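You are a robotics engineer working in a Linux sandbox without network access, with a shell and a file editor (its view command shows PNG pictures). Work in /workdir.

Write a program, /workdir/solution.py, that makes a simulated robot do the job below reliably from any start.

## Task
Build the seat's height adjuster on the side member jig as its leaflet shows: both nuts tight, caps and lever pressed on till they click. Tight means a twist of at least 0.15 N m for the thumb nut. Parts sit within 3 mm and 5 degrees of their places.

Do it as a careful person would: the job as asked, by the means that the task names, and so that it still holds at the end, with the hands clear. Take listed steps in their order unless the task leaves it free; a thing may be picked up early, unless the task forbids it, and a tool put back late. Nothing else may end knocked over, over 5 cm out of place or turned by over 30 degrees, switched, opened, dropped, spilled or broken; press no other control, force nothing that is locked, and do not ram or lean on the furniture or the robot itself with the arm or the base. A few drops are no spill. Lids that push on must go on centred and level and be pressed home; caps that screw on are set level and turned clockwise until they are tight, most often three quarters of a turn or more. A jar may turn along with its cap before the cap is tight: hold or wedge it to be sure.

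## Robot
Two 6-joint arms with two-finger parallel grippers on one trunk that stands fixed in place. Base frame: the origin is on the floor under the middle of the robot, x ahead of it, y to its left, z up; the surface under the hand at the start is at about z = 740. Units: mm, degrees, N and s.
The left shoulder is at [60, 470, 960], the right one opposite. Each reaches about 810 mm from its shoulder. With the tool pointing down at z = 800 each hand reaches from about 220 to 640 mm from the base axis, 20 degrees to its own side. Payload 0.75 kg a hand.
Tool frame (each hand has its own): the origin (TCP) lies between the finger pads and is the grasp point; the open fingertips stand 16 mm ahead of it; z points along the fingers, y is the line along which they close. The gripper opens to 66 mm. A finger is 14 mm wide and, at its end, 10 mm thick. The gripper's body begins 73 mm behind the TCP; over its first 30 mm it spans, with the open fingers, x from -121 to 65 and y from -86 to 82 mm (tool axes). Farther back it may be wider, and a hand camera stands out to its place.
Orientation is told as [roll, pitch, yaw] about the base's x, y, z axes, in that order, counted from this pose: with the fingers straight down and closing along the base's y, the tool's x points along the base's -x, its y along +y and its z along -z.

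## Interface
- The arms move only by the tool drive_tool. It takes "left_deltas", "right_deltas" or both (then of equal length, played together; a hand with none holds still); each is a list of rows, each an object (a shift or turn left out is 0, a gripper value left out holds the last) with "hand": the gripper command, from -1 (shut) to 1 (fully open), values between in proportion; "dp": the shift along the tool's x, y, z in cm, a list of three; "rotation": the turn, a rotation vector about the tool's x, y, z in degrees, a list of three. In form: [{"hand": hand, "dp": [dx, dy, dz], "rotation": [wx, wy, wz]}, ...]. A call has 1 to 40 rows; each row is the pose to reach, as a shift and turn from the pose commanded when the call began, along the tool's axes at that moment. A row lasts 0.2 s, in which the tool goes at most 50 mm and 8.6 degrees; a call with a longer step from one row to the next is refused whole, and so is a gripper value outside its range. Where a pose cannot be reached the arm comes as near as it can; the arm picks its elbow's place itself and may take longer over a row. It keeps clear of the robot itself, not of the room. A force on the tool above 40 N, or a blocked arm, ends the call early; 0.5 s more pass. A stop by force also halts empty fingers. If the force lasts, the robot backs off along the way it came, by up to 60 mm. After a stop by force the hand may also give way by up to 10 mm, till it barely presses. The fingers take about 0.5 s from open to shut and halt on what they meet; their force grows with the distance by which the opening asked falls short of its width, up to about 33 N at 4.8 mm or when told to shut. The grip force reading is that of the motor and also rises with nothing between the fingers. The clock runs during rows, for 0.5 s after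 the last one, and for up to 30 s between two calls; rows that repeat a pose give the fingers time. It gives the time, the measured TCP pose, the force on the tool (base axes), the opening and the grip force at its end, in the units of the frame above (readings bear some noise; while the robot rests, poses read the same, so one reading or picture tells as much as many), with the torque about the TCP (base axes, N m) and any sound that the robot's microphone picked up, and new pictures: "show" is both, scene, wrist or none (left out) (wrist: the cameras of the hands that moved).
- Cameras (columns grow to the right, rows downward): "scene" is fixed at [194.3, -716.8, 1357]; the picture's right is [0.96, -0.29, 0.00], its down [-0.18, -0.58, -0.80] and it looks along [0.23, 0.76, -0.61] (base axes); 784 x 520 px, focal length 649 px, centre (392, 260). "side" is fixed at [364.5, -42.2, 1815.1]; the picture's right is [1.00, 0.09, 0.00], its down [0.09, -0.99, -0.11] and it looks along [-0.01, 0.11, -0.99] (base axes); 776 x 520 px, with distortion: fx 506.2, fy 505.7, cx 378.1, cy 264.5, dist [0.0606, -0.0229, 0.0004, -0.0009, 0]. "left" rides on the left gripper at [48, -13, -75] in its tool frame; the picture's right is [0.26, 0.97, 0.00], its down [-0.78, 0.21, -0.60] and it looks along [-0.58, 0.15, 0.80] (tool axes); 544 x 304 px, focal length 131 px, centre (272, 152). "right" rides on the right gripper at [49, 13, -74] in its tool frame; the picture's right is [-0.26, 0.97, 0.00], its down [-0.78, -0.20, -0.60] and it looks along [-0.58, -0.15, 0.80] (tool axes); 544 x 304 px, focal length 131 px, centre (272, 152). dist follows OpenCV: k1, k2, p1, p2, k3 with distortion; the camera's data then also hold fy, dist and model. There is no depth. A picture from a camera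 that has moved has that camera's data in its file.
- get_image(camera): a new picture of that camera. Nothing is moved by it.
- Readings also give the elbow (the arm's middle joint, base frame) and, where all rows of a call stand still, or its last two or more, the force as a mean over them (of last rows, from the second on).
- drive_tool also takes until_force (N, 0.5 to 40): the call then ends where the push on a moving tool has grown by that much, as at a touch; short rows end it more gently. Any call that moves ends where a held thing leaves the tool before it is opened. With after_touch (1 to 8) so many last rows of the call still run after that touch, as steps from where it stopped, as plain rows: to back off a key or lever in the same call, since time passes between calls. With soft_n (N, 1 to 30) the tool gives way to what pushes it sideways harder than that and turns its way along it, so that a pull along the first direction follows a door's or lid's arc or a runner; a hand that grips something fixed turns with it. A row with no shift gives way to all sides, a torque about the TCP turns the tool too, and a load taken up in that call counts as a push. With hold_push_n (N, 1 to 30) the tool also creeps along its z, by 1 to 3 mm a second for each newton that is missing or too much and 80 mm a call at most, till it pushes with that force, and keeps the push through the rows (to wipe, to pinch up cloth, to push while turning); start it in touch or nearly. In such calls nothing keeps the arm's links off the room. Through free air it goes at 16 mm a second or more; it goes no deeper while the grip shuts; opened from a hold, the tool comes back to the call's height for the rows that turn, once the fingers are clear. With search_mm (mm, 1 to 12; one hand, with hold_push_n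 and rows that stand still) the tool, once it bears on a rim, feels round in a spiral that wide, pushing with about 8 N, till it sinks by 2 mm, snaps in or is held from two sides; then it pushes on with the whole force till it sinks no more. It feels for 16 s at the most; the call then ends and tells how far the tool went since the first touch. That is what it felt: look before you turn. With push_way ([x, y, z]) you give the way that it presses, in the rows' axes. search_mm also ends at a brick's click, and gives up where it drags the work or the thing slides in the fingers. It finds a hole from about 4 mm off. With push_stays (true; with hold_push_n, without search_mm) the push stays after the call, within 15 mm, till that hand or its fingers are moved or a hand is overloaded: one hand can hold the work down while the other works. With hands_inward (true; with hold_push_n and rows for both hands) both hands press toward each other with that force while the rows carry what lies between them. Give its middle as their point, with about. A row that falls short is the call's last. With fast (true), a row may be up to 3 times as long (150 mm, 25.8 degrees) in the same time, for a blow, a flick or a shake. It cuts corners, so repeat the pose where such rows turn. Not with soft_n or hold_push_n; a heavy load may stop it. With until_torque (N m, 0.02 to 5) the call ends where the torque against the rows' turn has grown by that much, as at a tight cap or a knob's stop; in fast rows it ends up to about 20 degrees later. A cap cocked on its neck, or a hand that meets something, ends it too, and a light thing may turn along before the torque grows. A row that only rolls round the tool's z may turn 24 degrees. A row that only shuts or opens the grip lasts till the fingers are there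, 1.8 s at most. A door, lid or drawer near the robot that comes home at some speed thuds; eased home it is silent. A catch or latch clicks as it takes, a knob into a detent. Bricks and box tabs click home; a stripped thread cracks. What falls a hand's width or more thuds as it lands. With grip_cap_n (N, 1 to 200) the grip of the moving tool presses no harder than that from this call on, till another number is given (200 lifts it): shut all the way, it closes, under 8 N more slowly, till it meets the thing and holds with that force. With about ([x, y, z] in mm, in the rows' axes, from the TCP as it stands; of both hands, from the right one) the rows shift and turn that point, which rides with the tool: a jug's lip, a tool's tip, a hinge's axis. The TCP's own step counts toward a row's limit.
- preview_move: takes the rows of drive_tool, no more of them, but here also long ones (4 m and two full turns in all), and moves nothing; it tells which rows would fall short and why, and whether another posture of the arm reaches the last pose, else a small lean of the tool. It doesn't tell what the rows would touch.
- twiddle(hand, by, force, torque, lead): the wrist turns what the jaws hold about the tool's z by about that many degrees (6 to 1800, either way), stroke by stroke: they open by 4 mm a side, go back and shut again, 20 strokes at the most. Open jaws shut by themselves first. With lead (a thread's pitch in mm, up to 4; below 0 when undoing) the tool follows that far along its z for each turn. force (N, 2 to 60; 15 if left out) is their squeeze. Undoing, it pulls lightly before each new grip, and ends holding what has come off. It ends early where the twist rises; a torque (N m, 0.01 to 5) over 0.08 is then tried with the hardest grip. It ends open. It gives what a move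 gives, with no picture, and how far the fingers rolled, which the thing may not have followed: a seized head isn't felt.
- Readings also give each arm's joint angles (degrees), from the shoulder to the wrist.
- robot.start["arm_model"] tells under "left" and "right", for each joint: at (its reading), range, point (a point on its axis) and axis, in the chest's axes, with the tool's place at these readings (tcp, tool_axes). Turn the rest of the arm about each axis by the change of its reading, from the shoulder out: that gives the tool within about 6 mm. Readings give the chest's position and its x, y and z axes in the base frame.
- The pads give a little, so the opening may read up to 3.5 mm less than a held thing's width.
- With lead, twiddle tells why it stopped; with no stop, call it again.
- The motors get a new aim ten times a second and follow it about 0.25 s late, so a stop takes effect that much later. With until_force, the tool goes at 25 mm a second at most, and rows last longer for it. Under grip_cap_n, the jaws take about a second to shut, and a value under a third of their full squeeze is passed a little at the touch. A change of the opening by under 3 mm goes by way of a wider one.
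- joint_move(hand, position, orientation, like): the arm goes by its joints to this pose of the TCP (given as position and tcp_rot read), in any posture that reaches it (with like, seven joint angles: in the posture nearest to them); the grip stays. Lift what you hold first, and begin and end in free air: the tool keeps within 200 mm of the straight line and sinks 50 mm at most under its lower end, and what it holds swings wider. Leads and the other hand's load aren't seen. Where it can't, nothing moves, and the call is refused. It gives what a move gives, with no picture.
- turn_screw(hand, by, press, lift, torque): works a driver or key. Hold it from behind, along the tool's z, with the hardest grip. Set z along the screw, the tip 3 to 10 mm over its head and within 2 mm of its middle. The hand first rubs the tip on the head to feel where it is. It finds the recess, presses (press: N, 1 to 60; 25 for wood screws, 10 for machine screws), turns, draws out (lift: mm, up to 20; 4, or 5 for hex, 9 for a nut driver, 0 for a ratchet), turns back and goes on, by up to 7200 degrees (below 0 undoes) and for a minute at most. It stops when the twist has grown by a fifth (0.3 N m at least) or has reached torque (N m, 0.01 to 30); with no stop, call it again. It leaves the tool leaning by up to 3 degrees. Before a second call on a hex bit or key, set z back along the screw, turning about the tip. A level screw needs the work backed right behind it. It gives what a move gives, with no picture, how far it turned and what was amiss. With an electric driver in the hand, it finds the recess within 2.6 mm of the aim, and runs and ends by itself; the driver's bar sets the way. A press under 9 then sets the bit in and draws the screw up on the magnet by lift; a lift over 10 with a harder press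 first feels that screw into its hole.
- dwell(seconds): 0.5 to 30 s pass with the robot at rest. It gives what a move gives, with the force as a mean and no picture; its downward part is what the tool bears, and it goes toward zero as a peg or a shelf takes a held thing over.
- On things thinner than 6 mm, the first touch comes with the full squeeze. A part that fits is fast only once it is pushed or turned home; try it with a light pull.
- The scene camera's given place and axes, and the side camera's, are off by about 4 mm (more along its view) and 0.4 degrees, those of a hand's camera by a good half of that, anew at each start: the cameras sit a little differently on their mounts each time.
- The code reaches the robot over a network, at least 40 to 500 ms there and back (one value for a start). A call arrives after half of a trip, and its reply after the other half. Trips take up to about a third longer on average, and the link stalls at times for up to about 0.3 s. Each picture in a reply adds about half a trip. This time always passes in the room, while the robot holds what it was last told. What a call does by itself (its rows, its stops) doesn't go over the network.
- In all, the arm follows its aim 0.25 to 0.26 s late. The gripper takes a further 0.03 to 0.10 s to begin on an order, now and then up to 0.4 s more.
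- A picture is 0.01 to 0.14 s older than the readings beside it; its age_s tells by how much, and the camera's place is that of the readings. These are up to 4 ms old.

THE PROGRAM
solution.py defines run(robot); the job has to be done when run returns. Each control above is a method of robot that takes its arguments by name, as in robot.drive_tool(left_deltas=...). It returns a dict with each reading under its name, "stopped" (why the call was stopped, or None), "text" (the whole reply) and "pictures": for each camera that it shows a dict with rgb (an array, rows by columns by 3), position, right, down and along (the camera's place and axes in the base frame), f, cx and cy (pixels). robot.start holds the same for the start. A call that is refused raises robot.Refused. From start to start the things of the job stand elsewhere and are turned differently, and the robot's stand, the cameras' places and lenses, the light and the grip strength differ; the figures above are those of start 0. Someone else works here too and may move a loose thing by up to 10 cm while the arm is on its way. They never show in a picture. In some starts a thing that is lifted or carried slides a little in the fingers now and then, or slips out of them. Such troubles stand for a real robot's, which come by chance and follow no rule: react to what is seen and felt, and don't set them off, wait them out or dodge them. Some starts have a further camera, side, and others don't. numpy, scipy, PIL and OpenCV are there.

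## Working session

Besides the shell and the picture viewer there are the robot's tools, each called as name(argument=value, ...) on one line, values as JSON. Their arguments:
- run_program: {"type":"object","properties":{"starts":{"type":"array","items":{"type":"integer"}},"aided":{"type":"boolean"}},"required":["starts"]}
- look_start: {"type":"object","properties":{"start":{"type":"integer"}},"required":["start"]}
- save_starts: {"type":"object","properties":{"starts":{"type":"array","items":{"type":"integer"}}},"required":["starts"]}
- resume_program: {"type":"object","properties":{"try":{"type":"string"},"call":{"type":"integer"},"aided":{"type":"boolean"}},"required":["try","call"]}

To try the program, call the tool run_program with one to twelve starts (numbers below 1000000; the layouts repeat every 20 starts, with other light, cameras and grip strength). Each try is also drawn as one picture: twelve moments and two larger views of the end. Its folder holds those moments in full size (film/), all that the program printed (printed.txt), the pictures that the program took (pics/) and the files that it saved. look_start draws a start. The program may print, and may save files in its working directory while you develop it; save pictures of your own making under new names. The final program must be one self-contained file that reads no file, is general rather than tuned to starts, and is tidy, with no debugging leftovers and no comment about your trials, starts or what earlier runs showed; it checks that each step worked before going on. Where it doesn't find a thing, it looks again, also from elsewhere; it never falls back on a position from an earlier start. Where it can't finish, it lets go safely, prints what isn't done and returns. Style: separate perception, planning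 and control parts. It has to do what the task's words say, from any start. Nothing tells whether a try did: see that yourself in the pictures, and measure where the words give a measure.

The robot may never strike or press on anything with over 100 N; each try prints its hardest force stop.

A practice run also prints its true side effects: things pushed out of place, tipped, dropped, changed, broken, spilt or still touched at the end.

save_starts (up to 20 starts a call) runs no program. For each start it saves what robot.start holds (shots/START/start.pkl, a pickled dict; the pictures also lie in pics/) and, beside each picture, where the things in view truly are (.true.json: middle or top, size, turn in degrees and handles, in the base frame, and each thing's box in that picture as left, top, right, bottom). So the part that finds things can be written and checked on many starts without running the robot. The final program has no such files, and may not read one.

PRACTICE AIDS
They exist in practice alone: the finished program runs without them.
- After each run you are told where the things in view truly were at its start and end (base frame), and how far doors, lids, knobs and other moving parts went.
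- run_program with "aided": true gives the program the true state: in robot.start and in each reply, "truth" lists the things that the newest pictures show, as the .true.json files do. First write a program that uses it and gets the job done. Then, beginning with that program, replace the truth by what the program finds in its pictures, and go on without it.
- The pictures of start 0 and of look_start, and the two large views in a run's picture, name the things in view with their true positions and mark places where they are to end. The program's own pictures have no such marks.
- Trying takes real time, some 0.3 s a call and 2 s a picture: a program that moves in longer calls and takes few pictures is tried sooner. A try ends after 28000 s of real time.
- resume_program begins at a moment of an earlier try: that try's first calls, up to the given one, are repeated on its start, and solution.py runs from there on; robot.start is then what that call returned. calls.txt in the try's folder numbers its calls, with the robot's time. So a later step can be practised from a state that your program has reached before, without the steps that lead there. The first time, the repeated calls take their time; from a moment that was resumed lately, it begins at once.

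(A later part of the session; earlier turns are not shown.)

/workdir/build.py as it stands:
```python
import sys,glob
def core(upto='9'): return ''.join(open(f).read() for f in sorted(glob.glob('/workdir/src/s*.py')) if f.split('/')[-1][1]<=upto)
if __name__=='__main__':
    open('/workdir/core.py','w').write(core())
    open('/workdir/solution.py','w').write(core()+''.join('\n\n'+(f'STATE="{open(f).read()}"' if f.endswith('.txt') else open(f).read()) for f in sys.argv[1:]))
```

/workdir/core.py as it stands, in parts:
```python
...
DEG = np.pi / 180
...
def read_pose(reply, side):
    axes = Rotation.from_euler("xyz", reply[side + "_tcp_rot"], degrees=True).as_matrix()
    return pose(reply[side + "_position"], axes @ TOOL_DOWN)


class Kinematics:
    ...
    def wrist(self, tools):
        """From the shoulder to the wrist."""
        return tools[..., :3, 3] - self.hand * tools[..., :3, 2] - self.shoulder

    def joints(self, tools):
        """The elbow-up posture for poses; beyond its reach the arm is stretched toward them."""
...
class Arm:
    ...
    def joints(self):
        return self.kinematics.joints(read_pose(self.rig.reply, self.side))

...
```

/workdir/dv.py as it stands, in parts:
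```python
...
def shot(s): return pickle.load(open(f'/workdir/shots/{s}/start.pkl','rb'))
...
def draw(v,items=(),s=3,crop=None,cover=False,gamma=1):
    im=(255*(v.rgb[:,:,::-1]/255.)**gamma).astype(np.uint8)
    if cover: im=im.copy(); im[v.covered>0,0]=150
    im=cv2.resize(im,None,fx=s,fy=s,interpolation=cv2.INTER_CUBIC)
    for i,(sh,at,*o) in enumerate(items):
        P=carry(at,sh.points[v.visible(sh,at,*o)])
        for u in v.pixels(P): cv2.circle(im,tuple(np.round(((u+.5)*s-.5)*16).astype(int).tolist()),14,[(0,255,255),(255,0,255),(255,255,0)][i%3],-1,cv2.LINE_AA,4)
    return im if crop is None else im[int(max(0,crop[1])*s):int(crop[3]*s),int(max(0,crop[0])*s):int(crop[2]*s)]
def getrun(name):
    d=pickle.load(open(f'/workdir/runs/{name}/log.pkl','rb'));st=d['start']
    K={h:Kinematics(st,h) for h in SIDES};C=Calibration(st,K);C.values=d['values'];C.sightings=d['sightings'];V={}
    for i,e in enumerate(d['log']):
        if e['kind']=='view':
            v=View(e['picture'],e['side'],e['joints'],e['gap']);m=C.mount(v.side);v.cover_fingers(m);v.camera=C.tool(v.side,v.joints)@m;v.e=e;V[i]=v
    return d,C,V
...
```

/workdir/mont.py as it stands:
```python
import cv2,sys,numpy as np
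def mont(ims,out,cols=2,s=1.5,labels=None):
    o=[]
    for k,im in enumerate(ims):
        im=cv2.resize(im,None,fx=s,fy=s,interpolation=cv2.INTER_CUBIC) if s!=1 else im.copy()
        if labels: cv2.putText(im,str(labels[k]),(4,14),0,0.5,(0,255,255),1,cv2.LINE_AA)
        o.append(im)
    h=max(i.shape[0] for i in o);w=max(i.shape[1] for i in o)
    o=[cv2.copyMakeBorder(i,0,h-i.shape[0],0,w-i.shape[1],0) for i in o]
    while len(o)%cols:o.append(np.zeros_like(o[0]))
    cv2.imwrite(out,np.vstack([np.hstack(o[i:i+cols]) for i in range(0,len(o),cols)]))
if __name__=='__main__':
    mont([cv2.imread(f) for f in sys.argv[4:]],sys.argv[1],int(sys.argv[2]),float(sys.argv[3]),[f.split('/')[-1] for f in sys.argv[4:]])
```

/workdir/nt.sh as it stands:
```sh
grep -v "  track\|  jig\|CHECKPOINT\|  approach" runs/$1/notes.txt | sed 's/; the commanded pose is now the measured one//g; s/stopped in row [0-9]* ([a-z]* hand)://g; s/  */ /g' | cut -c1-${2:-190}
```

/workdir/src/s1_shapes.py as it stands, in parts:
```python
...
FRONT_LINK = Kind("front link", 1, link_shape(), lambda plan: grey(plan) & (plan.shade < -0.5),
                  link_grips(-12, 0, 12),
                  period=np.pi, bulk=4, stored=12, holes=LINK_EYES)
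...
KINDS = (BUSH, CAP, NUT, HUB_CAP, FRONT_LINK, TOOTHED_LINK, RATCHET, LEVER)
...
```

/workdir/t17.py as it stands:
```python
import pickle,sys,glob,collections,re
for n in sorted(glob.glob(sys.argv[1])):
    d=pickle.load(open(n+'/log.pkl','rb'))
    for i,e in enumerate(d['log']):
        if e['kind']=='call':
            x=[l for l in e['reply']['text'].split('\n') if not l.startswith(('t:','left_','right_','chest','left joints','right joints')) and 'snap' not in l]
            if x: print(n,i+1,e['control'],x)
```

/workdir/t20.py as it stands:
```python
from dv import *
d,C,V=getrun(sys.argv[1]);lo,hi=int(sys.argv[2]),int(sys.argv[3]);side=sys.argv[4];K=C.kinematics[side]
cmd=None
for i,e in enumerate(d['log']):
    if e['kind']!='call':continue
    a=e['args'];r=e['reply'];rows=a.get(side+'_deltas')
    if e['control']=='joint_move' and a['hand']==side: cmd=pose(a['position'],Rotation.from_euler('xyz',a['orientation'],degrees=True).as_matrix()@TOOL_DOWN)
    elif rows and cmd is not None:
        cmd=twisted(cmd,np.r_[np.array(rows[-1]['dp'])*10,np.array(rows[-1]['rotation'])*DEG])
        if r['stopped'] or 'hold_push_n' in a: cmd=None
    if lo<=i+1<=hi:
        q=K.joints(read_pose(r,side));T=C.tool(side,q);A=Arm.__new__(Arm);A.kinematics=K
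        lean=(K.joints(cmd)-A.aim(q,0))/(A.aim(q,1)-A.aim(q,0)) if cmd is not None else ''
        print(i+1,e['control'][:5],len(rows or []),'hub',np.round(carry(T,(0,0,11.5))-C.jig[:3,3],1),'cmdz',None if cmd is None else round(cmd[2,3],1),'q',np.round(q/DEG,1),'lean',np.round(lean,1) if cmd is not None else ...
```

run_program(starts=[202,203,205,214,215,218])

```text
start 202: the program ran to its end; ended at 859 s after 448 calls; force stops 1, the hardest at 49 N; side effects: none; picture: runs/023_start202/film.png
truly, at the start (base frame, mm): pivot bush middle [639.0, 308.0, 745.0], turned -111.0 degrees; pivot bush middle [267.0, 270.0, 745.0], turned 139.0 degrees; front link middle [538.0, 272.0, 755.0], turned -90.0 degrees; toothed link middle [537.0, 92.0, 755.0], turned -90.0 degrees; ratchet unit middle [542.0, -84.0, 760.0], turned 7.0 degrees; retaining cap middle [403.0, 280.0, 747.0], turned 60.0 degrees; retaining cap middle [258.0, 26.0, 747.0], turned -112.0 degrees; retaining cap middle [266.0, 175.0, 747.0], turned -132.0 degrees; retaining cap middle [351.0, 262.0, 747.0], turned 70.0 degrees; thumb nut middle [286.0, -142.0, 748.0], turned -43.0 degrees; thumb nut middle [544.0, -193.0, 748.0], turned 106.0 degrees; height lever middle [443.0, -189.0, 748.0], turned 108.0 degrees; hub cap middle [310.0, -223.0, 747.0], turned 135.0 degrees; link pad middle [538.0, 175.0, 746.0], turned -90.0 degrees; height adjuster leaflet middle [740.0, 1.0, 873.0], turned -86.0 degrees
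truly, at the end (base frame, mm): pivot bush middle [400.0, -25.0, 771.0], turned -148.0 degrees; pivot bush middle [400.0, 176.0, 771.0], turned 123.0 degrees; front link middle [352.0, 160.0, 771.0], turned 18.0 degrees; toothed link middle [356.0, -19.0, 771.0], turned -162.0 degrees; ratchet unit middle [400.0, 42.0, 786.0], turned -90.0 degrees; retaining cap middle [400.0, 175.0, 783.0], turned 45.0 degrees; retaining cap middle [400.0, -25.0, 783.0], turned 142.0 degrees; retaining cap middle [305.0, 145.0, 783.0], turned 168.0 degrees; retaining cap middle [305.0, -55.0, 783.0], turned -5.0 degrees; thumb nut middle [436.0, 54.0, 804.0], turned -32.0 degrees; thumb nut middle [364.0, 54.0, 804.0], turned 122.0 degrees; height lever middle [443.0, -189.0, 748.0], turned 108.0 degrees; hub cap middle [310.0, -223.0, 747.0], turned 135.0 degrees; knurled nut middle [545.0, -420.0, 748.0], turned 90.0 degrees; gear middle [380.0, -680.0, 754.0], turned 90.0 degrees; gearbox cover middle [549.0, -510.0, 748.0], turned -90.0 degrees
nut on the near stud: the right arm was stopped: stopped in row 1 (right hand): the force on the tool passed its limit at 49 N (the readings are from after the stop); the commanded pose is now the measured one
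nut on the near stud: no grasp takes the nut on the near stud to its place
nut on the near stud: no grasp takes the nut on the near stud to its place
nut on the near stud: no grasp takes the nut on the near stud to its place
nut on the near stud: no grasp takes the nut on the near stud to its place
nut on the near stud: no grasp takes the nut on the near stud to its place
Not done: nut on the near stud, lever, hub cap

start 203: the program ran to its end; ended at 297 s after 149 calls; force stops 0; side effects: none; picture: runs/023_start203/film.png
truly, at the start (base frame, mm): pivot bush middle [301.0, 160.0, 745.0], turned -123.0 degrees; pivot bush middle [540.0, 305.0, 745.0], turned 58.0 degrees; front link middle [591.0, 199.0, 755.0], turned -92.0 degrees; toothed link middle [581.0, 19.0, 755.0], turned -92.0 degrees; ratchet unit middle [591.0, -205.0, 760.0], turned -105.0 degrees; retaining cap middle [432.0, 283.0, 747.0], turned 2.0 degrees; retaining cap middle [409.0, 227.0, 747.0], turned -66.0 degrees; retaining cap middle [489.0, 213.0, 747.0], turned -87.0 degrees; retaining cap middle [361.0, 172.0, 747.0], turned -148.0 degrees; thumb nut middle [407.0, -356.0, 748.0], turned 166.0 degrees; thumb nut middle [318.0, -416.0, 748.0], turned 131.0 degrees; height lever middle [601.0, -323.0, 748.0], turned -172.0 degrees; hub cap middle [369.0, -309.0, 747.0], turned -3.0 degrees; link pad middle [586.0, 102.0, 746.0], turned -92.0 degrees
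truly, at the end (base frame, mm): pivot bush middle [450.0, -125.0, 771.0], turned -142.0 degrees; pivot bush middle [450.0, 76.0, 771.0], turned -69.0 degrees; front link middle [591.0, 199.0, 755.0], turned -92.0 degrees; toothed link middle [591.0, 18.0, 755.0], turned -92.0 degrees; ratchet unit middle [591.0, -205.0, 760.0], turned -105.0 degrees; retaining cap middle [432.0, 283.0, 747.0], turned 2.0 degrees; retaining cap middle [409.0, 227.0, 747.0], turned -66.0 degrees; retaining cap middle [489.0, 213.0, 747.0], turned -87.0 degrees; retaining cap middle [361.0, 172.0, 747.0], turned -148.0 degrees; thumb nut middle [407.0, -356.0, 748.0], turned 166.0 degrees; thumb nut middle [318.0, -416.0, 748.0], turned 131.0 degrees; height lever middle [601.0, -323.0, 748.0], turned -172.0 degrees; hub cap middle [369.0, -309.0, 747.0], turned -3.0 degrees; knurled nut middle [595.0, -520.0, 748.0], turned 90.0 degrees; gearbox cover middle [599.0, -610.0, 748.0], turned -90.0 degrees; gear middle [430.0, -780.0, 754.0], turned 90.0 degrees
toothed link: the left hand did not get to its place
toothed link: the fingers missed the toothed link
toothed link: the toothed link is not where it was
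toothed link: joint_move was refused: it found no way there; nothing moved
toothed link: joint_move was refused: it found no way there; nothing moved
toothed link: joint_move was refused: it found no way there; nothing moved
Not done: toothed link, front link, cap on the rear pivot, cap on the front pivot, cap on the rear rail pin, cap on the front rail pin, ratchet unit, nut on the far stud, nut on the near stud, lever, hub cap

start 205: the program ran to its end; ended at 1443 s after 633 calls; force stops 0; side effects: none; picture: runs/023_start205/film.png
truly, at the start (base frame, mm): pivot bush middle [378.0, 396.0, 745.0], turned 61.0 degrees; pivot bush middle [452.0, 272.0, 745.0], turned 166.0 degrees; front link middle [555.0, 260.0, 755.0], turned -95.0 degrees; toothed link middle [537.0, 81.0, 755.0], turned -95.0 degrees; ratchet unit middle [539.0, -110.0, 760.0], turned -40.0 degrees; retaining cap middle [453.0, 321.0, 747.0], turned -50.0 degrees; retaining cap middle [284.0, 322.0, 747.0], turned -119.0 degrees; retaining cap middle [343.0, 326.0, 747.0], turned -172.0 degrees; retaining cap middle [578.0, 388.0, 747.0], turned 31.0 degrees; thumb nut middle [546.0, -220.0, 748.0], turned 19.0 degrees; thumb nut middle [249.0, -18.0, 748.0], turned 154.0 degrees; height lever middle [425.0, -218.0, 748.0], turned -82.0 degrees; hub cap middle [302.0, -122.0, 747.0], turned -103.0 degrees; link pad middle [546.0, 163.0, 746.0], turned -95.0 degrees
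truly, at the end (base frame, mm): pivot bush middle [399.0, 175.0, 771.0], turned 82.0 degrees; pivot bush middle [400.0, -25.0, 771.0], turned 118.0 degrees; front link middle [352.0, 160.0, 771.0], turned 18.0 degrees; toothed link middle [356.0, -18.0, 771.0], turned -162.0 degrees; ratchet unit middle [399.0, 41.0, 786.0], turned -90.0 degrees; retaining cap middle [400.0, -25.0, 783.0], turned -126.0 degrees; retaining cap middle [305.0, -55.0, 783.0], turned -44.0 degrees; retaining cap middle [400.0, 175.0, 783.0], turned 173.0 degrees; retaining cap middle [305.0, 145.0, 783.0], turned 60.0 degrees; thumb nut middle [364.0, 54.0, 804.0], turned 27.0 degrees; thumb nut middle [436.0, 54.0, 804.0], turned -34.0 degrees; height lever middle [304.0, 33.0, 778.0], turned -91.0 degrees; hub cap middle [302.0, -122.0, 747.0], turned -103.0 degrees; knurled nut middle [545.0, -420.0, 748.0], turned 90.0 degrees; gearbox cover middle [549.0, -510.0, 748.0], turned -90.0 degrees; gear middle [380.0, -680.0, 754.0], turned 90.0 degrees
lever: the left arm was stopped: stopped in row 11 (left hand): the held thing left the tool; the commanded pose is now the measured one
lever: no height lever was found
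lever: no height lever was found
lever: no height lever was found
lever: no height lever was found
lever: no height lever was found
Not done: lever, hub cap

start 214: the program ran to its end; ended at 1610 s after 674 calls; force stops 1, the hardest at 47 N; side effects: none; picture: runs/023_start214/film.png
truly, at the start (base frame, mm): pivot bush middle [322.0, 355.0, 745.0], turned 87.0 degrees; pivot bush middle [347.0, 219.0, 745.0], turned -7.0 degrees; front link middle [612.0, 265.0, 755.0], turned -89.0 degrees; toothed link middle [613.0, 85.0, 755.0], turned -89.0 degrees; ratchet unit middle [625.0, -100.0, 760.0], turned 164.0 degrees; retaining cap middle [349.0, 285.0, 747.0], turned -90.0 degrees; retaining cap middle [444.0, 239.0, 747.0], turned 8.0 degrees; retaining cap middle [308.0, 25.0, 747.0], turned 66.0 degrees; retaining cap middle [493.0, 249.0, 747.0], turned -103.0 degrees; thumb nut middle [296.0, -121.0, 748.0], turned 133.0 degrees; thumb nut middle [331.0, -380.0, 748.0], turned -75.0 degrees; height lever middle [407.0, -242.0, 748.0], turned -155.0 degrees; hub cap middle [544.0, -283.0, 747.0], turned -59.0 degrees; link pad middle [613.0, 168.0, 746.0], turned -89.0 degrees
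truly, at the end (base frame, mm): pivot bush middle [450.0, 126.0, 771.0], turned 157.0 degrees; pivot bush middle [450.0, -75.0, 771.0], turned -35.0 degrees; front link middle [402.0, 110.0, 771.0], turned 18.0 degrees; toothed link middle [406.0, -69.0, 771.0], turned -163.0 degrees; ratchet unit middle [449.0, -8.0, 786.0], turned -90.0 degrees; retaining cap middle [355.0, 95.0, 783.0], turned -105.0 degrees; retaining cap middle [450.0, 125.0, 783.0], turned -7.0 degrees; retaining cap middle [450.0, -75.0, 783.0], turned 96.0 degrees; retaining cap middle [355.0, -105.0, 783.0], turned -174.0 degrees; thumb nut middle [486.0, 4.0, 804.0], turned 141.0 degrees; thumb nut middle [479.0, 56.0, 774.0], turned 60.0 degrees; height lever middle [407.0, -242.0, 748.0], turned -155.0 degrees; hub cap middle [544.0, -283.0, 747.0], turned -59.0 degrees; knurled nut middle [595.0, -470.0, 748.0], turned 90.0 degrees; gear middle [430.0, -730.0, 754.0], turned 90.0 degrees; gearbox cover middle [599.0, -560.0, 748.0], turned -90.0 degrees
toothed link: joint_move was refused: it found no way there; nothing moved
ratchet unit: the right hand did not get to its place
nut on the far stud: the right arm was stopped: stopped in row 7 (right hand): the force on the tool passed its limit at 47 N (the readings are from after the stop); the commanded pose is now the measured one
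nut on the far stud: the nut on the far stud would not go on
nut on the far stud: the nut on the far stud would not go on
nut on the far stud: the nut on the far stud would not go on
nut on the far stud: the left hand did not get to its place
nut on the far stud: the nut on the far stud would not go on
Not done: nut on the far stud, nut on the near stud, lever, hub cap

start 215: the program ran to its end; ended at 232 s after 111 calls; force stops 0; side effects: none; picture: runs/023_start215/film.png
truly, at the start (base frame, mm): pivot bush middle [318.0, 170.0, 745.0], turned -65.0 degrees; pivot bush middle [317.0, 111.0, 745.0], turned 104.0 degrees; front link middle [613.0, 220.0, 755.0], turned -94.0 degrees; toothed link middle [598.0, 41.0, 755.0], turned -94.0 degrees; ratchet unit middle [604.0, -116.0, 760.0], turned -90.0 degrees; retaining cap middle [458.0, 336.0, 747.0], turned -44.0 degrees; retaining cap middle [381.0, 232.0, 747.0], turned -23.0 degrees; retaining cap middle [471.0, 190.0, 747.0], turned -85.0 degrees; retaining cap middle [311.0, 267.0, 747.0], turned -70.0 degrees; thumb nut middle [312.0, -139.0, 748.0], turned -67.0 degrees; thumb nut middle [335.0, -204.0, 748.0], turned 85.0 degrees; height lever middle [526.0, -212.0, 748.0], turned -17.0 degrees; hub cap middle [348.0, -288.0, 747.0], turned -107.0 degrees; link pad middle [605.0, 124.0, 746.0], turned -94.0 degrees
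truly, at the end (base frame, mm): pivot bush middle [450.0, -75.0, 771.0], turned -96.0 degrees; pivot bush middle [450.0, 125.0, 771.0], turned 60.0 degrees; front link middle [613.0, 220.0, 755.0], turned -94.0 degrees; toothed link middle [598.0, 41.0, 755.0], turned -94.0 degrees; ratchet unit middle [604.0, -116.0, 760.0], turned -90.0 degrees; retaining cap middle [458.0, 336.0, 747.0], turned -44.0 degrees; retaining cap middle [381.0, 232.0, 747.0], turned -23.0 degrees; retaining cap middle [471.0, 190.0, 747.0], turned -85.0 degrees; retaining cap middle [311.0, 267.0, 747.0], turned -70.0 degrees; thumb nut middle [312.0, -139.0, 748.0], turned -67.0 degrees; thumb nut middle [335.0, -204.0, 748.0], turned 85.0 degrees; height lever middle [526.0, -212.0, 748.0], turned -17.0 degrees; hub cap middle [348.0, -288.0, 747.0], turned -107.0 degrees; knurled nut middle [595.0, -470.0, 748.0], turned 90.0 degrees; gear middle [430.0, -730.0, 754.0], turned 90.0 degrees; gearbox cover middle [599.0, -560.0, 748.0], turned -90.0 degrees
toothed link: no grasp takes the toothed link to its place
toothed link: no grasp takes the toothed link to its place
toothed link: no grasp takes the toothed link to its place
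toothed link: no grasp takes the toothed link to its place
toothed link: no grasp takes the toothed link to its place
toothed link: no grasp takes the toothed link to its place
Not done: toothed link, front link, cap on the rear pivot, cap on the front pivot, cap on the rear rail pin, cap on the front rail pin, ratchet unit, nut on the far stud, nut on the near stud, lever, hub cap

start 218: the program ran to its end; ended at 316 s after 147 calls; force stops 0; side effects: none; picture: runs/023_start218/film.png
truly, at the start (base frame, mm): pivot bush middle [476.0, 292.0, 745.0], turned -90.0 degrees; pivot bush middle [477.0, 235.0, 745.0], turned 90.0 degrees; front link middle [597.0, 259.0, 755.0], turned -85.0 degrees; toothed link middle [611.0, 80.0, 755.0], turned -85.0 degrees; ratchet unit middle [461.0, -365.0, 760.0], turned 174.0 degrees; retaining cap middle [389.0, 313.0, 747.0], turned -27.0 degrees; retaining cap middle [298.0, 47.0, 747.0], turned -38.0 degrees; retaining cap middle [527.0, -125.0, 747.0], turned -106.0 degrees; retaining cap middle [429.0, 199.0, 747.0], turned -156.0 degrees; thumb nut middle [650.0, -155.0, 748.0], turned -71.0 degrees; thumb nut middle [291.0, 0.0, 748.0], turned 103.0 degrees; height lever middle [454.0, -230.0, 748.0], turned 161.0 degrees; hub cap middle [336.0, -302.0, 747.0], turned 103.0 degrees; link pad middle [605.0, 163.0, 746.0], turned -85.0 degrees
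truly, at the end (base frame, mm): pivot bush middle [450.0, 125.0, 771.0], turned -106.0 degrees; pivot bush middle [450.0, -75.0, 771.0], turned 22.0 degrees; front link middle [597.0, 259.0, 755.0], turned -85.0 degrees; toothed link middle [611.0, 80.0, 755.0], turned -85.0 degrees; ratchet unit middle [461.0, -365.0, 760.0], turned 174.0 degrees; retaining cap middle [389.0, 313.0, 747.0], turned -27.0 degrees; retaining cap middle [298.0, 47.0, 747.0], turned -38.0 degrees; retaining cap middle [527.0, -125.0, 747.0], turned -106.0 degrees; retaining cap middle [429.0, 199.0, 747.0], turned -156.0 degrees; thumb nut middle [650.0, -155.0, 748.0], turned -71.0 degrees; thumb nut middle [291.0, 0.0, 748.0], turned 103.0 degrees; height lever middle [454.0, -230.0, 748.0], turned 161.0 degrees; hub cap middle [336.0, -302.0, 747.0], turned 103.0 degrees; knurled nut middle [595.0, -470.0, 748.0], turned 90.0 degrees; gearbox cover middle [599.0, -560.0, 748.0], turned -90.0 degrees; gear middle [430.0, -730.0, 754.0], turned 90.0 degrees
toothed link: joint_move was refused: it found no way there; nothing moved
toothed link: joint_move was refused: it found no way there; nothing moved
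toothed link: joint_move was refused: it found no way there; nothing moved
toothed link: joint_move was refused: it found no way there; nothing moved
toothed link: joint_move was refused: it found no way there; nothing moved
toothed link: joint_move was refused: it found no way there; nothing moved
Not done: toothed link, front link, cap on the rear pivot, cap on the front pivot, cap on the rear rail pin, cap on the front rail pin, ratchet unit, nut on the far stud, nut on the near stud, lever, hub cap
```

```bash
cd /workdir && sh nt.sh 023_start202 170 | sed -n '/nut on the far/,$p' | head -50; echo; sh nt.sh 023_start214 170 | sed -n '/nut on the far/,$p' | head -32
```

```text
237 nut on the far stud right cost 5.57 tilt 0.0 True
250 nut on the far stud left cost 1.06 tilt 3.0 False
260 miss [-1.59 2.06 18.25] [-0.56 0.31 -0.06] held [ 1.18 -0.3 22.42]
262 entry [ 0.27 0.29 13.21]
263 in [-0.38 -0.32 7.81] [ 3.6 -4.8 9.5]
263 down [-0.38 -0.32 7.81] [ 3.6 -4.8 9.5] []
263 span 551.98 level -5.07 lowest 4.93
267 return 12.06 [-1.84 0.87] 7.67 F [ 2.8 -2.1 -4. ] tw 0.0 gap 29.8
272 return 11.02 [0.15 0.52] 10.69 F [ 9.6 -10.7 -1.4] tw 0.04 gap 29.7
277 return 9.98 [ 0.85 -1.25] 12.98 F [ 3.8 -4.9 2.2] tw 0.03 gap 29.3
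282 return 8.94 [ 0.57 -0.01] 10.3 F [ 1.2 -1.3 1.8] tw 0.01 gap 29.4
287 return 7.89 [ 0.34 -0.56] 8.48 F [ 5.5 -5.2 0.5] tw 0.03 gap 29.0
292 return 6.85 [0.17 0.8 ] 7.7 F [-1.3 1.1 -0.2] tw 0.02 gap 29.3
297 return 5.81 [ 0.85 -0.37] 7.78 F [ 0.3 -1.1 1.7] tw -0.03 gap 28.8
302 twists [0.11 0.02 0.05 0.08] [-0.5 0.38] 6.27 F [0.7 0.2 5.4] tw 0.08 gap 20.4
306 return 4.93 [ 0.14 -0. ] 6.89 F [-2.2 2.3 0.3] tw -0.06 gap 29.3
311 twists [0.22 0.14 0.14 0.22] [ 0.63 -1.11] 6.67 F [ 3.5 -5.3 1.2] tw 0.22 gap 20.6
314 SEATED nut on the far stud [ 0.45 -0.18 0.14 0.55 -0.84 -0. ] 592.4
314 nut on the near stud right cost 4.22 tilt 12.0 False
327 miss [ 0.04 0.06 19.49] [0.12 0.08 0.13] held [ 4. 0.49 23.27]
330 entry [-0. 0.22 13.09]
331 in [ 0.84 1.78 11.79] [0.6 1.2 8.9]
333 miss [ 2.95 0.11 16.49] [ 0.4 -0.48 0.1 ] held [ 4.11 0.56 23.37]
335 entry [ 0.17 -0.4 13.2 ]
336 in [-0.61 -0.93 8.99] [-1.7 -2. 10.1]
338 down [-0.6 -0.79 8.69] [ 1.7 3.4 13.9] []
338 span 567.63 level -4.28 lowest 8.6
342 return 12.06 [ 0.24 -1.21] 9.36 F [ 2.7 4.6 -3.4] tw 0.0 gap 30.1
347 return 11.02 [ 0.25 -0.73] 11.37 F [ -5.8 -11.5 0.2] tw 0.01 gap 29.8
352 return 9.98 [0.48 0.09] 12.69 F [-1.7 -2. 0.7] tw -0.03 gap 29.8
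357 return 8.94 [0.34 0.84] 12.08 F [-5.7 -8.9 0.8] tw 0.02 gap 29.8
362 return 8.6 [ 0.98 -0.08] 10.2 F [-4.7 -8.3 0.4] tw -0.03 gap 29.3
367 return 8.6 [0.12 0. ] 9.47 F [3.6 4.6 1.3] tw -0.03 gap 29.7
372 return 8.6 [-0.27 -0.11] 9.87 F [-4.1 -6.7 -0.3] tw -0.03 gap 29.6
377 twists [0.03 0.01 0.01 0.09] [ 0.13 -0.74] 9.97 F [-0.9 -2.1 2.5] tw 0.09 gap 20.4
381 return 8.6 [0.44 0.01] 10.68 F [ -7. -13.5 -0.2] tw -0.02 gap 29.5
384 TROUBLE the right arm was stopped: the force on the tool passed its limit at 49 N (the readings are from after the stop) 718.7 ['stops so far: 1, the hardest at 49 N'
432 TROUBLE no grasp takes the nut on the near stud to its place 826.1 ['stops so far: 1, the hardest at 49 N']
435 TROUBLE no grasp takes the nut on the near stud to its place 837.2 ['stops so far: 1, the hardest at 49 N']
438 TROUBLE no grasp takes the nut on the near stud to its place 841.6 ['stops so far: 1, the hardest at 49 N']
441 TROUBLE no grasp takes the nut on the near stud to its place 845.8 ['stops so far: 1, the hardest at 49 N']
444 TROUBLE no grasp takes the nut on the near stud to its place 850.2 ['stops so far: 1, the hardest at 49 N']
447 GAVE UP the nut on the near stud was given up
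447 wall 642.61 t 854.5

337 nut on the far stud right cost 8.06 tilt 15.0 False
346 miss [-3.54 -0.42 16.56] [ 0. 0.65 -0.01] held [ 4.44 0.04 22.7 ]
352 entry [-0.06 0.18 13.26]
353 in [-0.02 -0.81 7.94] [ 3.8 3.6 10.8]
353 down [-0.02 -0.81 7.94] [ 3.8 3.6 10.8] []
353 span 587.29 level 4.92 lowest 10.0
357 return 12.1 [-0.94 -1.97] 6.07 F [ 0.1 -1. -4.5] tw -0.01 gap 29.2
362 return 11.05 [ 0.19 -0.23] 10.51 F [-4.8 -5. -3.4] tw 0.04 gap 29.6
367 return 10.01 [-1.46 -0.48] 10.02 F [-0.9 -1.4 1.2] tw 0.0 gap 29.9
372 return 10.0 [-0.24 -1.13] 10.51 F [4.2 5. 0. ] tw 0.01 gap 28.9
377 return 10.0 [-0.74 -1.21] 11.01 F [-10.9 -11.5 -1. ] tw 0.05 gap 29.9
382 return 10.0 [0.14 0.97] 13.66 F [-6.5 -7.5 0. ] tw 0.02 gap 29.3
387 return 10.0 [0.24 0.85] 11.75 F [-4.9 -6.3 -0.3] tw -0.02 gap 29.4
392 twists [0.02 0.11 0.11 0.07] [-0.88 -1.17] 11.48 F [-15.3 -17.1 -0.1] tw 0.07 gap 19.9
396 return 10.0 [-1.91 2.25] 12.24 F [-1.4 0.1 1.3] tw -0.02 gap 29.5
398 TROUBLE the right arm was stopped: the force on the tool passed its limit at 47 N (the readings are from after the stop) 916.4 ['stops so far: 1, the hardest at 47 N'
402 nut on the far stud right cost 8.42 tilt 15.0 False
412 miss [-0.65 1.13 18.46] [0.28 0.92 0.22] held [ 4.43 0.28 23.56]
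419 entry [ 0.26 -0.37 16.11]
420 in [ 1.87 1.48 15.94] [-0.9 -3.1 17.7]
422 miss [ 2.13 -0.2 16.39] [0.04 0.05 0.18] held [ 4.66 0.35 23.5 ]
429 entry [-0.62 -0.96 16.51]
430 in [ 1.36 1.02 16.17] [ 2.6 2.9 20. ]
431 SEARCH [ 1.83 -0.93 16.31] [ 0.9 -3.5 8. ] 1003.1 ['the right tool went since the first touch: [0.8, -1.5, 0.0]', 'stops so far: 1, the hardest at 47 N']
434 miss [ 0.42 -0.39 16.25] [-0.39 0.85 -1.17] held [ 4.94 0.21 23.2 ]
441 entry [ 1.19 0.92 16.04]
442 in [ 1.74 1.76 15.98] [ -8.9 -13.9 14.3]
443 SEARCH [ 3.63 0.29 15.99] [ 9.8 6.1 10.2] 1039.4 ['the right tool went since the first touch: [1.7, -1.5, 0.0]', 'stops so far: 1, the hardest at 47 N']
446 miss [ 0.88 -1.44 16.54] [-0.29 -0.19 -1.47] held [ 5.19 0.21 22.98]
453 entry [ 0.11 0.41 15.99]
454 in [ 1.8 2.36 16.06] [-0.1 -0.5 17.7]
455 SEARCH [ 3.55 1.25 16.62] [ 4.9 -0.6 9.2] 1075.0 ['the right tool went since the first touch: [1.6, -1.0, 0.0]', 'stops so far: 1, the hardest at 47 N']
```

```bash
cd /workdir && for s in 203 218; do grep -v "  jig\|CHECK" runs/023_start$s/notes.txt | sed -n '/toothed link [lr]/,$p' | head -24 | cut -c1-170; echo; done; python3 t17.py 'runs/023_start2[01][38]' | cut -c1-260 | head -20
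```

```text
89 toothed link left cost 24.07 tilt 36.75 True
91   track 90 toothed link True 0.94 0.46 [0.63 0.05 0.27] [0.01 0.03 0.03] z 12.29 gap 66.1
93   track 92 toothed link True 0.86 0.67 [ 0.37 -0.25 -0.5 ] [ 0.11 -0.   -0.04] z 11.79 gap 37.0
94    approach 0 [ -3.78   0.55 -14.54] 3.82
95    approach 1 [-0.13 -0.3  -6.  ] 0.33
96    approach 2 [-1.67  1.59 -9.76] 2.31
97    approach 3 [-0.63  0.74 -6.23] 0.97
98    approach 4 [ 1.19  0.6  -4.31] 1.33
99    approach 5 [-1.04 -0.81 -4.47] 1.32
100    approach 6 [-1.1  -0.56 -7.04] 1.23
100 TROUBLE the left hand did not get to its place 209.4 []
103 toothed link left cost 24.08 tilt 36.75 True
105   track 104 toothed link True 0.96 0.45 [0.07 0.28 0.19] [0.02 0.04 0.04] z 11.98 gap 66.0
107   track 106 toothed link True 0.87 0.73 [-0.02 -0.27 -0.71] [ 0.15 -0.09 -0.12] z 11.26 gap 36.9
108    approach 0 [ -2.62   1.26 -11.  ] 2.9
109    approach 1 [-2.1   1.18 -9.53] 2.41
110    approach 2 [-1.29  0.   -8.49] 1.29
111    approach 3 [-1.06 -0.32 -3.63] 1.11
112    approach 4 [ 1.82 -1.64  0.62] 2.45
113    approach 5 [ 1.56 -1.44  0.24] 2.12
114 TROUBLE the fingers missed the toothed link 231.2 []
117 toothed link left cost 24.03 tilt 36.75 True
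119   track 118 toothed link False 0.27 0.44 [-0.1  -0.71 -0.02] [-0.    0.01  0.99] z 11.24 gap 66.1
119 TROUBLE the toothed link is not where it was 238.5 []

98 toothed link left cost 23.02 tilt 44.14 True
100   track 99 toothed link True 0.93 0.41 [2.55 0.99 0.77] [0.01 0.01 0.54] z 12.72 gap 65.6
101 TROUBLE joint_move was refused: it found no way there; nothing moved 233.9 ['left hand out of reach, approached as far as the arm can: row 4 (row 4: joint 2 at its en
105 toothed link left cost 23.11 tilt 44.14 True
107   track 106 toothed link True 0.96 0.4 [-0.49 -0.25  0.5 ] [ 0.01  0.05 -0.1 ] z 13.22 gap 66.2
108 TROUBLE joint_move was refused: it found no way there; nothing moved 248.1 ['left hand out of reach, approached as far as the arm can: row 4 (row 4: joint 2 at its en
112 toothed link left cost 23.08 tilt 44.14 True
114   track 113 toothed link True 0.95 0.4 [-0.67  0.19  0.26] [0.01 0.06 0.07] z 13.48 gap 66.1
115 TROUBLE joint_move was refused: it found no way there; nothing moved 261.2 ['left hand out of reach, approached as far as the arm can: row 5 (row 5: joint 2 at its en
119 toothed link left cost 23.03 tilt 44.14 True
121   track 120 toothed link True 0.95 0.4 [ 0.4  -0.09  0.19] [0.02 0.08 0.07] z 13.67 gap 66.1
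122 TROUBLE joint_move was refused: it found no way there; nothing moved 275.3 ['left hand out of reach, approached as far as the arm can: row 4 (row 4: joint 2 at its en
126 toothed link left cost 23.02 tilt 44.14 True
128   track 127 toothed link True 0.93 0.4 [-0.38 -0.24  0.02] [-0.02  0.08 -0.07] z 13.69 gap 65.7
129 TROUBLE joint_move was refused: it found no way there; nothing moved 288.3 ['left hand out of reach, approached as far as the arm can: row 4 (row 4: joint 2 at its en
133 toothed link left cost 23.01 tilt 44.14 True
135   track 134 toothed link True 0.95 0.4 [-0.11 -0.07  0.23] [-0.01  0.07  0.15] z 13.93 gap 66.5
136 TROUBLE joint_move was refused: it found no way there; nothing moved 301.3 ['left hand out of reach, approached as far as the arm can: row 4 (row 4: joint 2 at its en
140 GAVE UP the toothed link was given up
140 wall 263.41 t 308.5

runs/023_start203 127 drive_tool ['left hand out of reach, approached as far as the arm can: row 4 (row 4: joint 2 at its end (1 is at the shoulder); short by 9.0 mm and 1.0 degrees)']
runs/023_start203 134 drive_tool ['left hand out of reach, approached as far as the arm can: row 4 (row 4: joint 2 at its end (1 is at the shoulder); short by 9.0 mm and 1.0 degrees)']
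runs/023_start203 141 drive_tool ['left hand out of reach, approached as far as the arm can: row 4 (row 4: joint 2 at its end (1 is at the shoulder); short by 8.0 mm and 1.0 degrees)']
runs/023_start218 101 drive_tool ['left hand out of reach, approached as far as the arm can: row 4 (row 4: joint 2 at its end (1 is at the shoulder); short by 9.0 mm and 1.0 degrees)']
runs/023_start218 108 drive_tool ['left hand out of reach, approached as far as the arm can: row 4 (row 4: joint 2 at its end (1 is at the shoulder); short by 9.0 mm and 1.0 degrees)']
runs/023_start218 115 drive_tool ['left hand out of reach, approached as far as the arm can: row 5 (row 5: joint 2 at its end (1 is at the shoulder); short by 8.0 mm and 1.0 degrees)']
runs/023_start218 122 drive_tool ['left hand out of reach, approached as far as the arm can: row 4 (row 4: joint 2 at its end (1 is at the shoulder); short by 8.0 mm and 1.0 degrees)']
runs/023_start218 129 drive_tool ['left hand out of reach, approached as far as the arm can: row 4 (row 4: joint 2 at its end (1 is at the shoulder); short by 7.0 mm and 1.0 degrees)']
runs/023_start218 136 drive_tool ['left hand out of reach, approached as far as the arm can: row 4 (row 4: joint 2 at its end (1 is at the shoulder); short by 7.0 mm and 1.0 degrees)']
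```

```bash
cd /workdir && python3 t20.py 023_start202 378 385 right; python3 t20.py 023_start214 394 399 right; python3 - <<'E'
from dv import *
for s in (0,1,2): 
    st=shot(s);m=st['arm_model']['left'];print({k:m[k] for k in ('at','range')})
for n,idx in (('023_start218',(98,100,101)),('023_start203',(92,94,95,96,100,112,113,114))):
    d,C,V=getrun(n);K=C.kinematics['left'];print(C.values[:8]/DEG)
    for i in idx:
        e=d['log'][i-1]
        if e['kind']=='call': r=e['reply'];T=read_pose(r,'left');print(i,r['left_joint angles'],K.joints(T)/DEG,np.linalg.norm(K.wrist(T)).round(),r['left_finger_gap'],r['left_wrist_force'])
E
```

```text
378 drive 7 hub [-6.5 -7.2 70.6] cmdz 838.8 q [ 59.6  63.3  41.8   1.1  63.3 150.1] lean [ 0.   0.3  0.4  1.2 -2.5  3.2] gap 20.7
379 drive 1 hub [-6.4 -6.2 70.8] cmdz 838.8 q [ 59.6  63.3  41.8   1.3  63.1 150.6] lean [ 0.1  0.3  0.5 -0.1 -1.2  0.9] gap 29.5
380 drive 1 hub [-6.4 -6.1 70.8] cmdz 838.5 q [ 59.6  63.3  41.7   1.3  63.1 150.6] lean [ 0.3  0.4  0.2 -0.8 -1.3 -0. ] gap 29.5
381 drive 14 hub [-6.1 -6.  71.9] cmdz 838.5 q [  59.6   63.3   41.6    1.2   63.3 -149.5] lean [ 0.3  0.4  0.5 -0.2 -2.2 -2.9] gap 29.5
382 drive 1 hub [-5.5 -6.3 72.1] cmdz 838.5 q [  59.6   63.3   41.5    1.    63.4 -149.8] lean [ 0.5  0.4  0.7  1.1 -2.7 -1.1] gap 20.8
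383 drive 6 hub [ -9.1 -22.8  65. ] cmdz 838.5 q [ 59.2  63.3  42.4   0.6  66.5 -25.3] lean [  2.7   0.4  -1.6   4.5 -22.3   4.5] gap 5.5
384 drive 1 hub [-12.1 -23.5  63.4] cmdz None q [ 59.3  63.3  42.5   0.9  66.9 -15.2] lean  gap 0.1
385 drive 1 hub [-11.4 -23.5  64.9] cmdz None q [ 59.3  63.3  42.3   0.9  67.1 -15.2] lean  gap 8.1
394 drive 1 hub [65.7 -8.4 71.2] cmdz 835.5 q [ 48.7  70.   29.7  -2.3  65.5 150.4] lean [ 0.3  0.7 -1.3  1.6 -2.1  1. ] gap 29.5
395 drive 1 hub [65.7 -7.5 70.9] cmdz 835.5 q [ 48.8  70.   29.8  -2.3  65.2 150.5] lean [ 0.3  0.7 -1.5  2.2 -0.2 -0.5] gap 29.5
396 drive 14 hub [63.9 -3.9 73.1] cmdz 835.5 q [  49.    70.1   29.3   -2.    65.4 -149.4] lean [-1.3  0.6 -0.2 -0.  -1.4 -3.5] gap 29.5
397 drive 1 hub [66.  -6.9 73. ] cmdz 835.5 q [  48.8   70.1   29.3   -2.4   65.6 -149.8] lean [ 0.1  0.6 -0.2  2.7 -2.9 -1.6] gap 20.7
398 drive 7 hub [ 72.8 -23.2  67.7] cmdz None q [ 47.6  70.   30.2  -3.   66.6 -44.8] lean  gap 0.1
399 drive 1 hub [ 71.3 -24.1  67.5] cmdz None q [ 47.6  70.   30.2  -2.9  67.1 -48.8] lean  gap 8.0
{'at': [23.29, 11.09, 0.01, 82.28, 0.15, 87.26, 23.17], 'range': [[-175.0, 175.0], [-104.0, 70.0], [0.0, 0.0], [2.0, 178.0], [-175.0, 175.0], [-105.0, 126.0], [-175.0, 175.0]]}
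{'at': [29.74, 4.1, 0.0, 85.52, -0.08, 91.12, 29.69], 'range': [[-175.0, 175.0], [-104.0, 70.0], [0.0, 0.0], [2.0, 178.0], [-175.0, 175.0], [-105.0, 126.0], [-175.0, 175.0]]}
{'at': [51.64, 15.51, 0.0, 77.59, 0.01, 87.6, 51.54], 'range': [[-175.0, 175.0], [-104.0, 70.0], [0.0, 0.0], [2.0, 178.0], [-175.0, 175.0], [-105.0, 126.0], [-175.0, 175.0]]}
[ 0.5  -0.99  0.57 -2.56 -0.26  3.09  0.39 -0.16]
101 [24.1, 70.5, 0.0, 33.9, 41.2, 57.8, -78.8] [-24.1   81.69  22.62 -41.25  57.86  78.81] 594.0 37.2 [5.3, -2.6, 2.5]
[ 0.87  0.04 -0.08 -1.44  2.36  3.84  0.08 -0.11]
92 [33.0, 69.4, 0.0, 32.1, 29.1, 50.9, -73.4] [-33.01  80.57  21.08 -29.24  50.82  73.44] 596.0 37.0 [-3.5, 1.2, 5.1]
94 [33.0, 69.5, 0.0, 32.9, 29.7, 49.8, -74.1] [-33.    80.78  21.64 -29.74  49.86  74.07] 595.0 37.0 [-8.0, 5.6, 6.3]
95 [33.1, 69.6, 0.0, 34.3, 30.1, 49.1, -74.9] [-33.07  80.8   23.14 -30.28  49.05  75.  ] 594.0 37.0 [-20.9, 13.9, 5.6]
96 [33.2, 69.6, 0.0, 33.6, 29.9, 49.2, -74.7] [-33.17  80.89  22.35 -30.04  49.2   74.79] 594.0 37.0 [-5.5, 4.0, 5.7]
100 [33.1, 69.6, 0.0, 34.1, 30.0, 49.1, -74.8] [-33.07  80.76  22.99 -30.01  49.04  74.79] 594.0 37.0 [-13.8, 9.8, 6.4]
112 [33.2, 69.7, 0.0, 35.3, 30.1, 48.3, -75.1] [-33.16  80.91  24.12 -30.18  48.3   75.15] 593.0 36.9 [-15.0, 10.1, 5.2]
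113 [33.2, 69.7, 0.0, 35.2, 30.0, 48.3, -75.1] [-33.19  80.81  24.27 -30.17  48.1   75.22] 592.0 36.9 [-17.7, 11.3, 6.0]
114 [33.2, 69.7, 0.0, 34.4, 30.2, 48.5, -75.5] [-33.24  80.98  23.01 -30.21  48.6   75.42] 594.0 0.1 [-12.9, 8.0, 5.7]
```

```bash
cd /workdir && grep -v "  jig\|CHECK" runs/023_start205/notes.txt | sed -n '/^[0-9]* lever/,$p' | head -24 | cut -c1-150; grep -v "  jig\|CHECK\|approach" runs/023_start214/notes.txt | sed -n '/toothed link [lr]/,/SEATED toothed/p' | cut -c1-150; grep -h "SEATED\|SEARCH\|twists" runs/023_start20[25]/notes.txt | cut -c1-120; python3 - <<'E'
from dv import *
d,C,V=getrun('023_start205');K=sorted(V)
i0=next(i for i,e in enumerate(d['log']) if e['kind']=='call' and 'left the tool' in str(e['reply']['stopped']))
a=[k for k in K if k>i0][:2];b=[k for k in K if KINDS.index(FRONT_LINK) in [p[0] for p in V[k].e.get('parts',[])]][:1]
cv2.imwrite('v/a.png',np.vstack([draw(V[k],s=2) for k in a[:1]+b]))
E
```

```text
376 lever right cost 5.01 tilt 6.0 True
378   track 377 height lever True 0.73 0.61 [-0.    0.03  0.13] [ 0.02  0.01 -0.01] z 0.24 gap 66.2
380   track 379 height lever True 0.74 0.72 [ 0.21  0.25 -0.35] [ 0.01 -0.13 -0.1 ] z -0.11 gap 34.2
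381    approach 0 [-0.05  0.64  0.82] 0.64
383   track 382 height lever True 0.8 0.48 [ 0.49  0.77 -0.39] [ 0.53 -0.41 -0.62] z -0.5 gap 18.3
385   track 384 height lever True 0.63 0.48 [-0.09  0.22  0.  ] [ 1.09 -0.29  0.13] z 36.38 gap 18.1
389 lever left cost 0.31 tilt 0.0 False
392   track 391 height lever True 0.87 0.57 [ 0.87 -1.65 -0.23] [-0.01  0.06  0.08] z 25.77 gap 66.0
394   track 393 height lever True 0.78 0.74 [0.05 0.1  0.44] [ 0.03  0.05 -0.03] z 26.21 gap 33.7
395    approach 0 [-0.64 -0.52 -0.01] 0.82
397   track 396 height lever True 0.79 0.51 [-0.31  0.33 -0.02] [ 0.62 -1.91  0.06] z 26.19 gap 18.6
398 TROUBLE the left arm was stopped: stopped in row 11 (left hand): the held thing left the tool; the commanded pose is now the measured one 844.5 ['
445 TROUBLE no height lever was found 958.3 []
491 TROUBLE no height lever was found 1074.8 []
537 TROUBLE no height lever was found 1191.1 []
583 TROUBLE no height lever was found 1312.6 []
629 TROUBLE no height lever was found 1427.8 []
632 GAVE UP the lever was given up
632 wall 1034.09 t 1437.6
99 toothed link left cost 24.37 tilt 40.66 True
101   track 100 toothed link True 0.97 0.44 [2.09 1.68 0.89] [0.02 0.   0.42] z 12.88 gap 66.0
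106 toothed link left cost 24.84 tilt 36.75 True
108   track 107 toothed link True 0.97 0.43 [-0.48  0.14  0.53] [0.02 0.02 0.02] z 13.42 gap 66.0
110   track 109 toothed link True 0.83 0.75 [ 0.01 -0.   -0.05] [ 0.22 -0.2  -0.12] z 13.37 gap 36.6
114   track 113 toothed link True 0.52 0.51 [-0.12 -0.23 -0.39] [-1.16  0.07 -0.47] z 12.94 gap 21.9
116   track 115 toothed link True 0.61 0.46 [ 0.14  0.02 -0.14] [-1.85  0.16  0.12] z 33.77 gap 21.9
120 toothed link right cost 1.93 tilt 15.0 False
123   track 122 toothed link True 0.93 0.46 [-0.94 -1.3  -0.16] [-0.03 -0.03 -0.64] z 25.84 gap 66.0
125   track 124 toothed link True 0.91 0.52 [0.57 0.14 0.59] [-0.02 -0.    0.14] z 26.44 gap 37.0
130   track 129 toothed link True 0.87 0.39 [ 0.22 -0.15  0.13] [ 0.19 -0.4   0.03] z 26.57 gap 21.3
132   track 131 toothed link True 0.95 0.39 [ 0.08  0.25 -0.56] [0.36 0.34 0.3 ] z 52.07 gap 21.3
132 miss [ 1.66 -0.24 23.06] [ 0.54 -0.29  0.28] held [23.8   0.02 13.9 ]
135 entry [ 0.31 -0.62 20.25]
136   track 135 toothed link True 0.92 0.39 [-0.07  0.11 -0.43] [0.6  0.31 0.04] z 48.83 gap 21.3
136 miss [ 0.01  0.99 19.77] [ 0.76 -0.26 -0.45] held [23.85 -0.09 14.34]
142 entry [1.12 0.04 9.44]
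143 in [3.01 0.79 6.48] [-1.   0.6 12.7]
145   track 144 toothed link True 0.88 0.39 [-0.14  0.03  0.06] [ 0.71  0.18 -0.11] z 37.37 gap 21.3
145 miss [-2.94  0.82  9.26] [ 0.96 -0.06 -0.27] held [23.7  -0.11 14.31]
151 entry [-0.66  0.62 10.3 ]
152 in [-0.48 -0.11  1.51] [1.4 1.2 2.2]
153 down [ 0.09 -0.05  0.35] [-0.4 -0.3  6.1] []
156   track 155 toothed link True 0.95 0.48 [-0.22 -0.07  1.2 ] [ 0.68 -0.23 -0.22] z 29.32 gap 30.5
156 SEATED toothed link [-0.22 -0.07  1.2   0.68 -0.23 -0.22] 379.9
65 SEATED bush on the rear pivot [ 0.19  0.42  0.53  0.6  -1.19 -0.  ] 145.6
80 SEATED bush on the front pivot [-0.4  -0.59  1.37 -0.22 -0.19  0.  ] 167.8
117 SEATED toothed link [ 0.61  0.29 -0.29  2.06 -0.04  0.1 ] 234.0
137 SEATED front link [ 0.68 -0.98 -1.48  0.05  0.63  0.3 ] 272.4
154 SEATED cap on the rear pivot [-0.41 -0.29 -1.3   0.62  0.39 -0.  ] 308.9
176 SEATED cap on the front pivot [-0.43  0.07  0.49  0.69  0.34 -0.  ] 344.8
196 SEATED cap on the rear rail pin [ 0.57 -0.32 -0.56  0.8  -0.73  0.  ] 377.1
213 SEATED cap on the front rail pin [-0.11  0.18  0.93  0.89  2.01 -0.  ] 403.0
237 SEATED ratchet unit [-0.63 -0.72  1.3   0.    0.19 -0.07] 455.7
302 twists [0.11 0.02 0.05 0.08] [-0.5   0.38] 6.27 F [0.7 0.2 5.4] tw 0.08 gap 20.4
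311 twists [0.22 0.14 0.14 0.22] [ 0.63 -1.11] 6.67 F [ 3.5 -5.3  1.2] tw 0.22 gap 20.6
314 SEATED nut on the far stud [ 0.45 -0.18  0.14  0.55 -0.84 -0.  ] 592.4
377 twists [0.03 0.01 0.01 0.09] [ 0.13 -0.74] 9.97 F [-0.9 -2.1  2.5] tw 0.09 gap 20.4
68 SEATED bush on the rear pivot [ 0.25  0.08  0.19 -0.17 -0.21  0.  ] 166.2
83 SEATED bush on the front pivot [-0.22 -0.56  0.35 -0.33 -0.28 -0.  ] 194.1
126 SEATED toothed link [-0.04  0.47  0.53  0.59 -0.69  0.06] 282.0
146 SEATED front link [ 0.3  -0.06 -0.79 -0.18 -0.2   0.32] 324.7
165 SEATED cap on the rear pivot [ 0.25 -0.06 -0.17  0.33  0.66 -0.  ] 359.0
182 SEATED cap on the front pivot [-0.41  0.08 -1.08  0.41  2.39  0.  ] 387.9
201 SEATED cap on the rear rail pin [ 0.68 -0.11 -0.47  1.23  0.13  0.  ] 425.9
218 SEATED cap on the front rail pin [-0.48 -0.3   0.93 -0.58  0.36 -0.  ] 456.4
239 SEATED ratchet unit [-0.73 -1.65  0.61 -1.47 -0.    1.32] 504.0
300 twists [0.18 0.15 0.31 0.2 ] [ 0.17 -0.38] 6.96 F [ 1.1 -1.4  1.9] tw 0.2 gap 20.4
303 SEATED nut on the far stud [ 0.01  0.25  0.6  -0.45  0.57  0.  ] 643.2
364 twists [ 0.04  0.02 -0.01  0.1 ] [-0.6  -1.25] 7.13 F [ -9.8 -16.6  -1.6] tw 0.1 gap 20.2
373 twists [0.13 0.27 0.24 0.11] [0.84 0.04] 7.94 F [ 6.4 11.2  7.3] tw 0.11 gap 20.7
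376 SEATED nut on the near stud [-0.92 -0.21 -0.28 -0.48 -0.8   0.  ] 794.0
```

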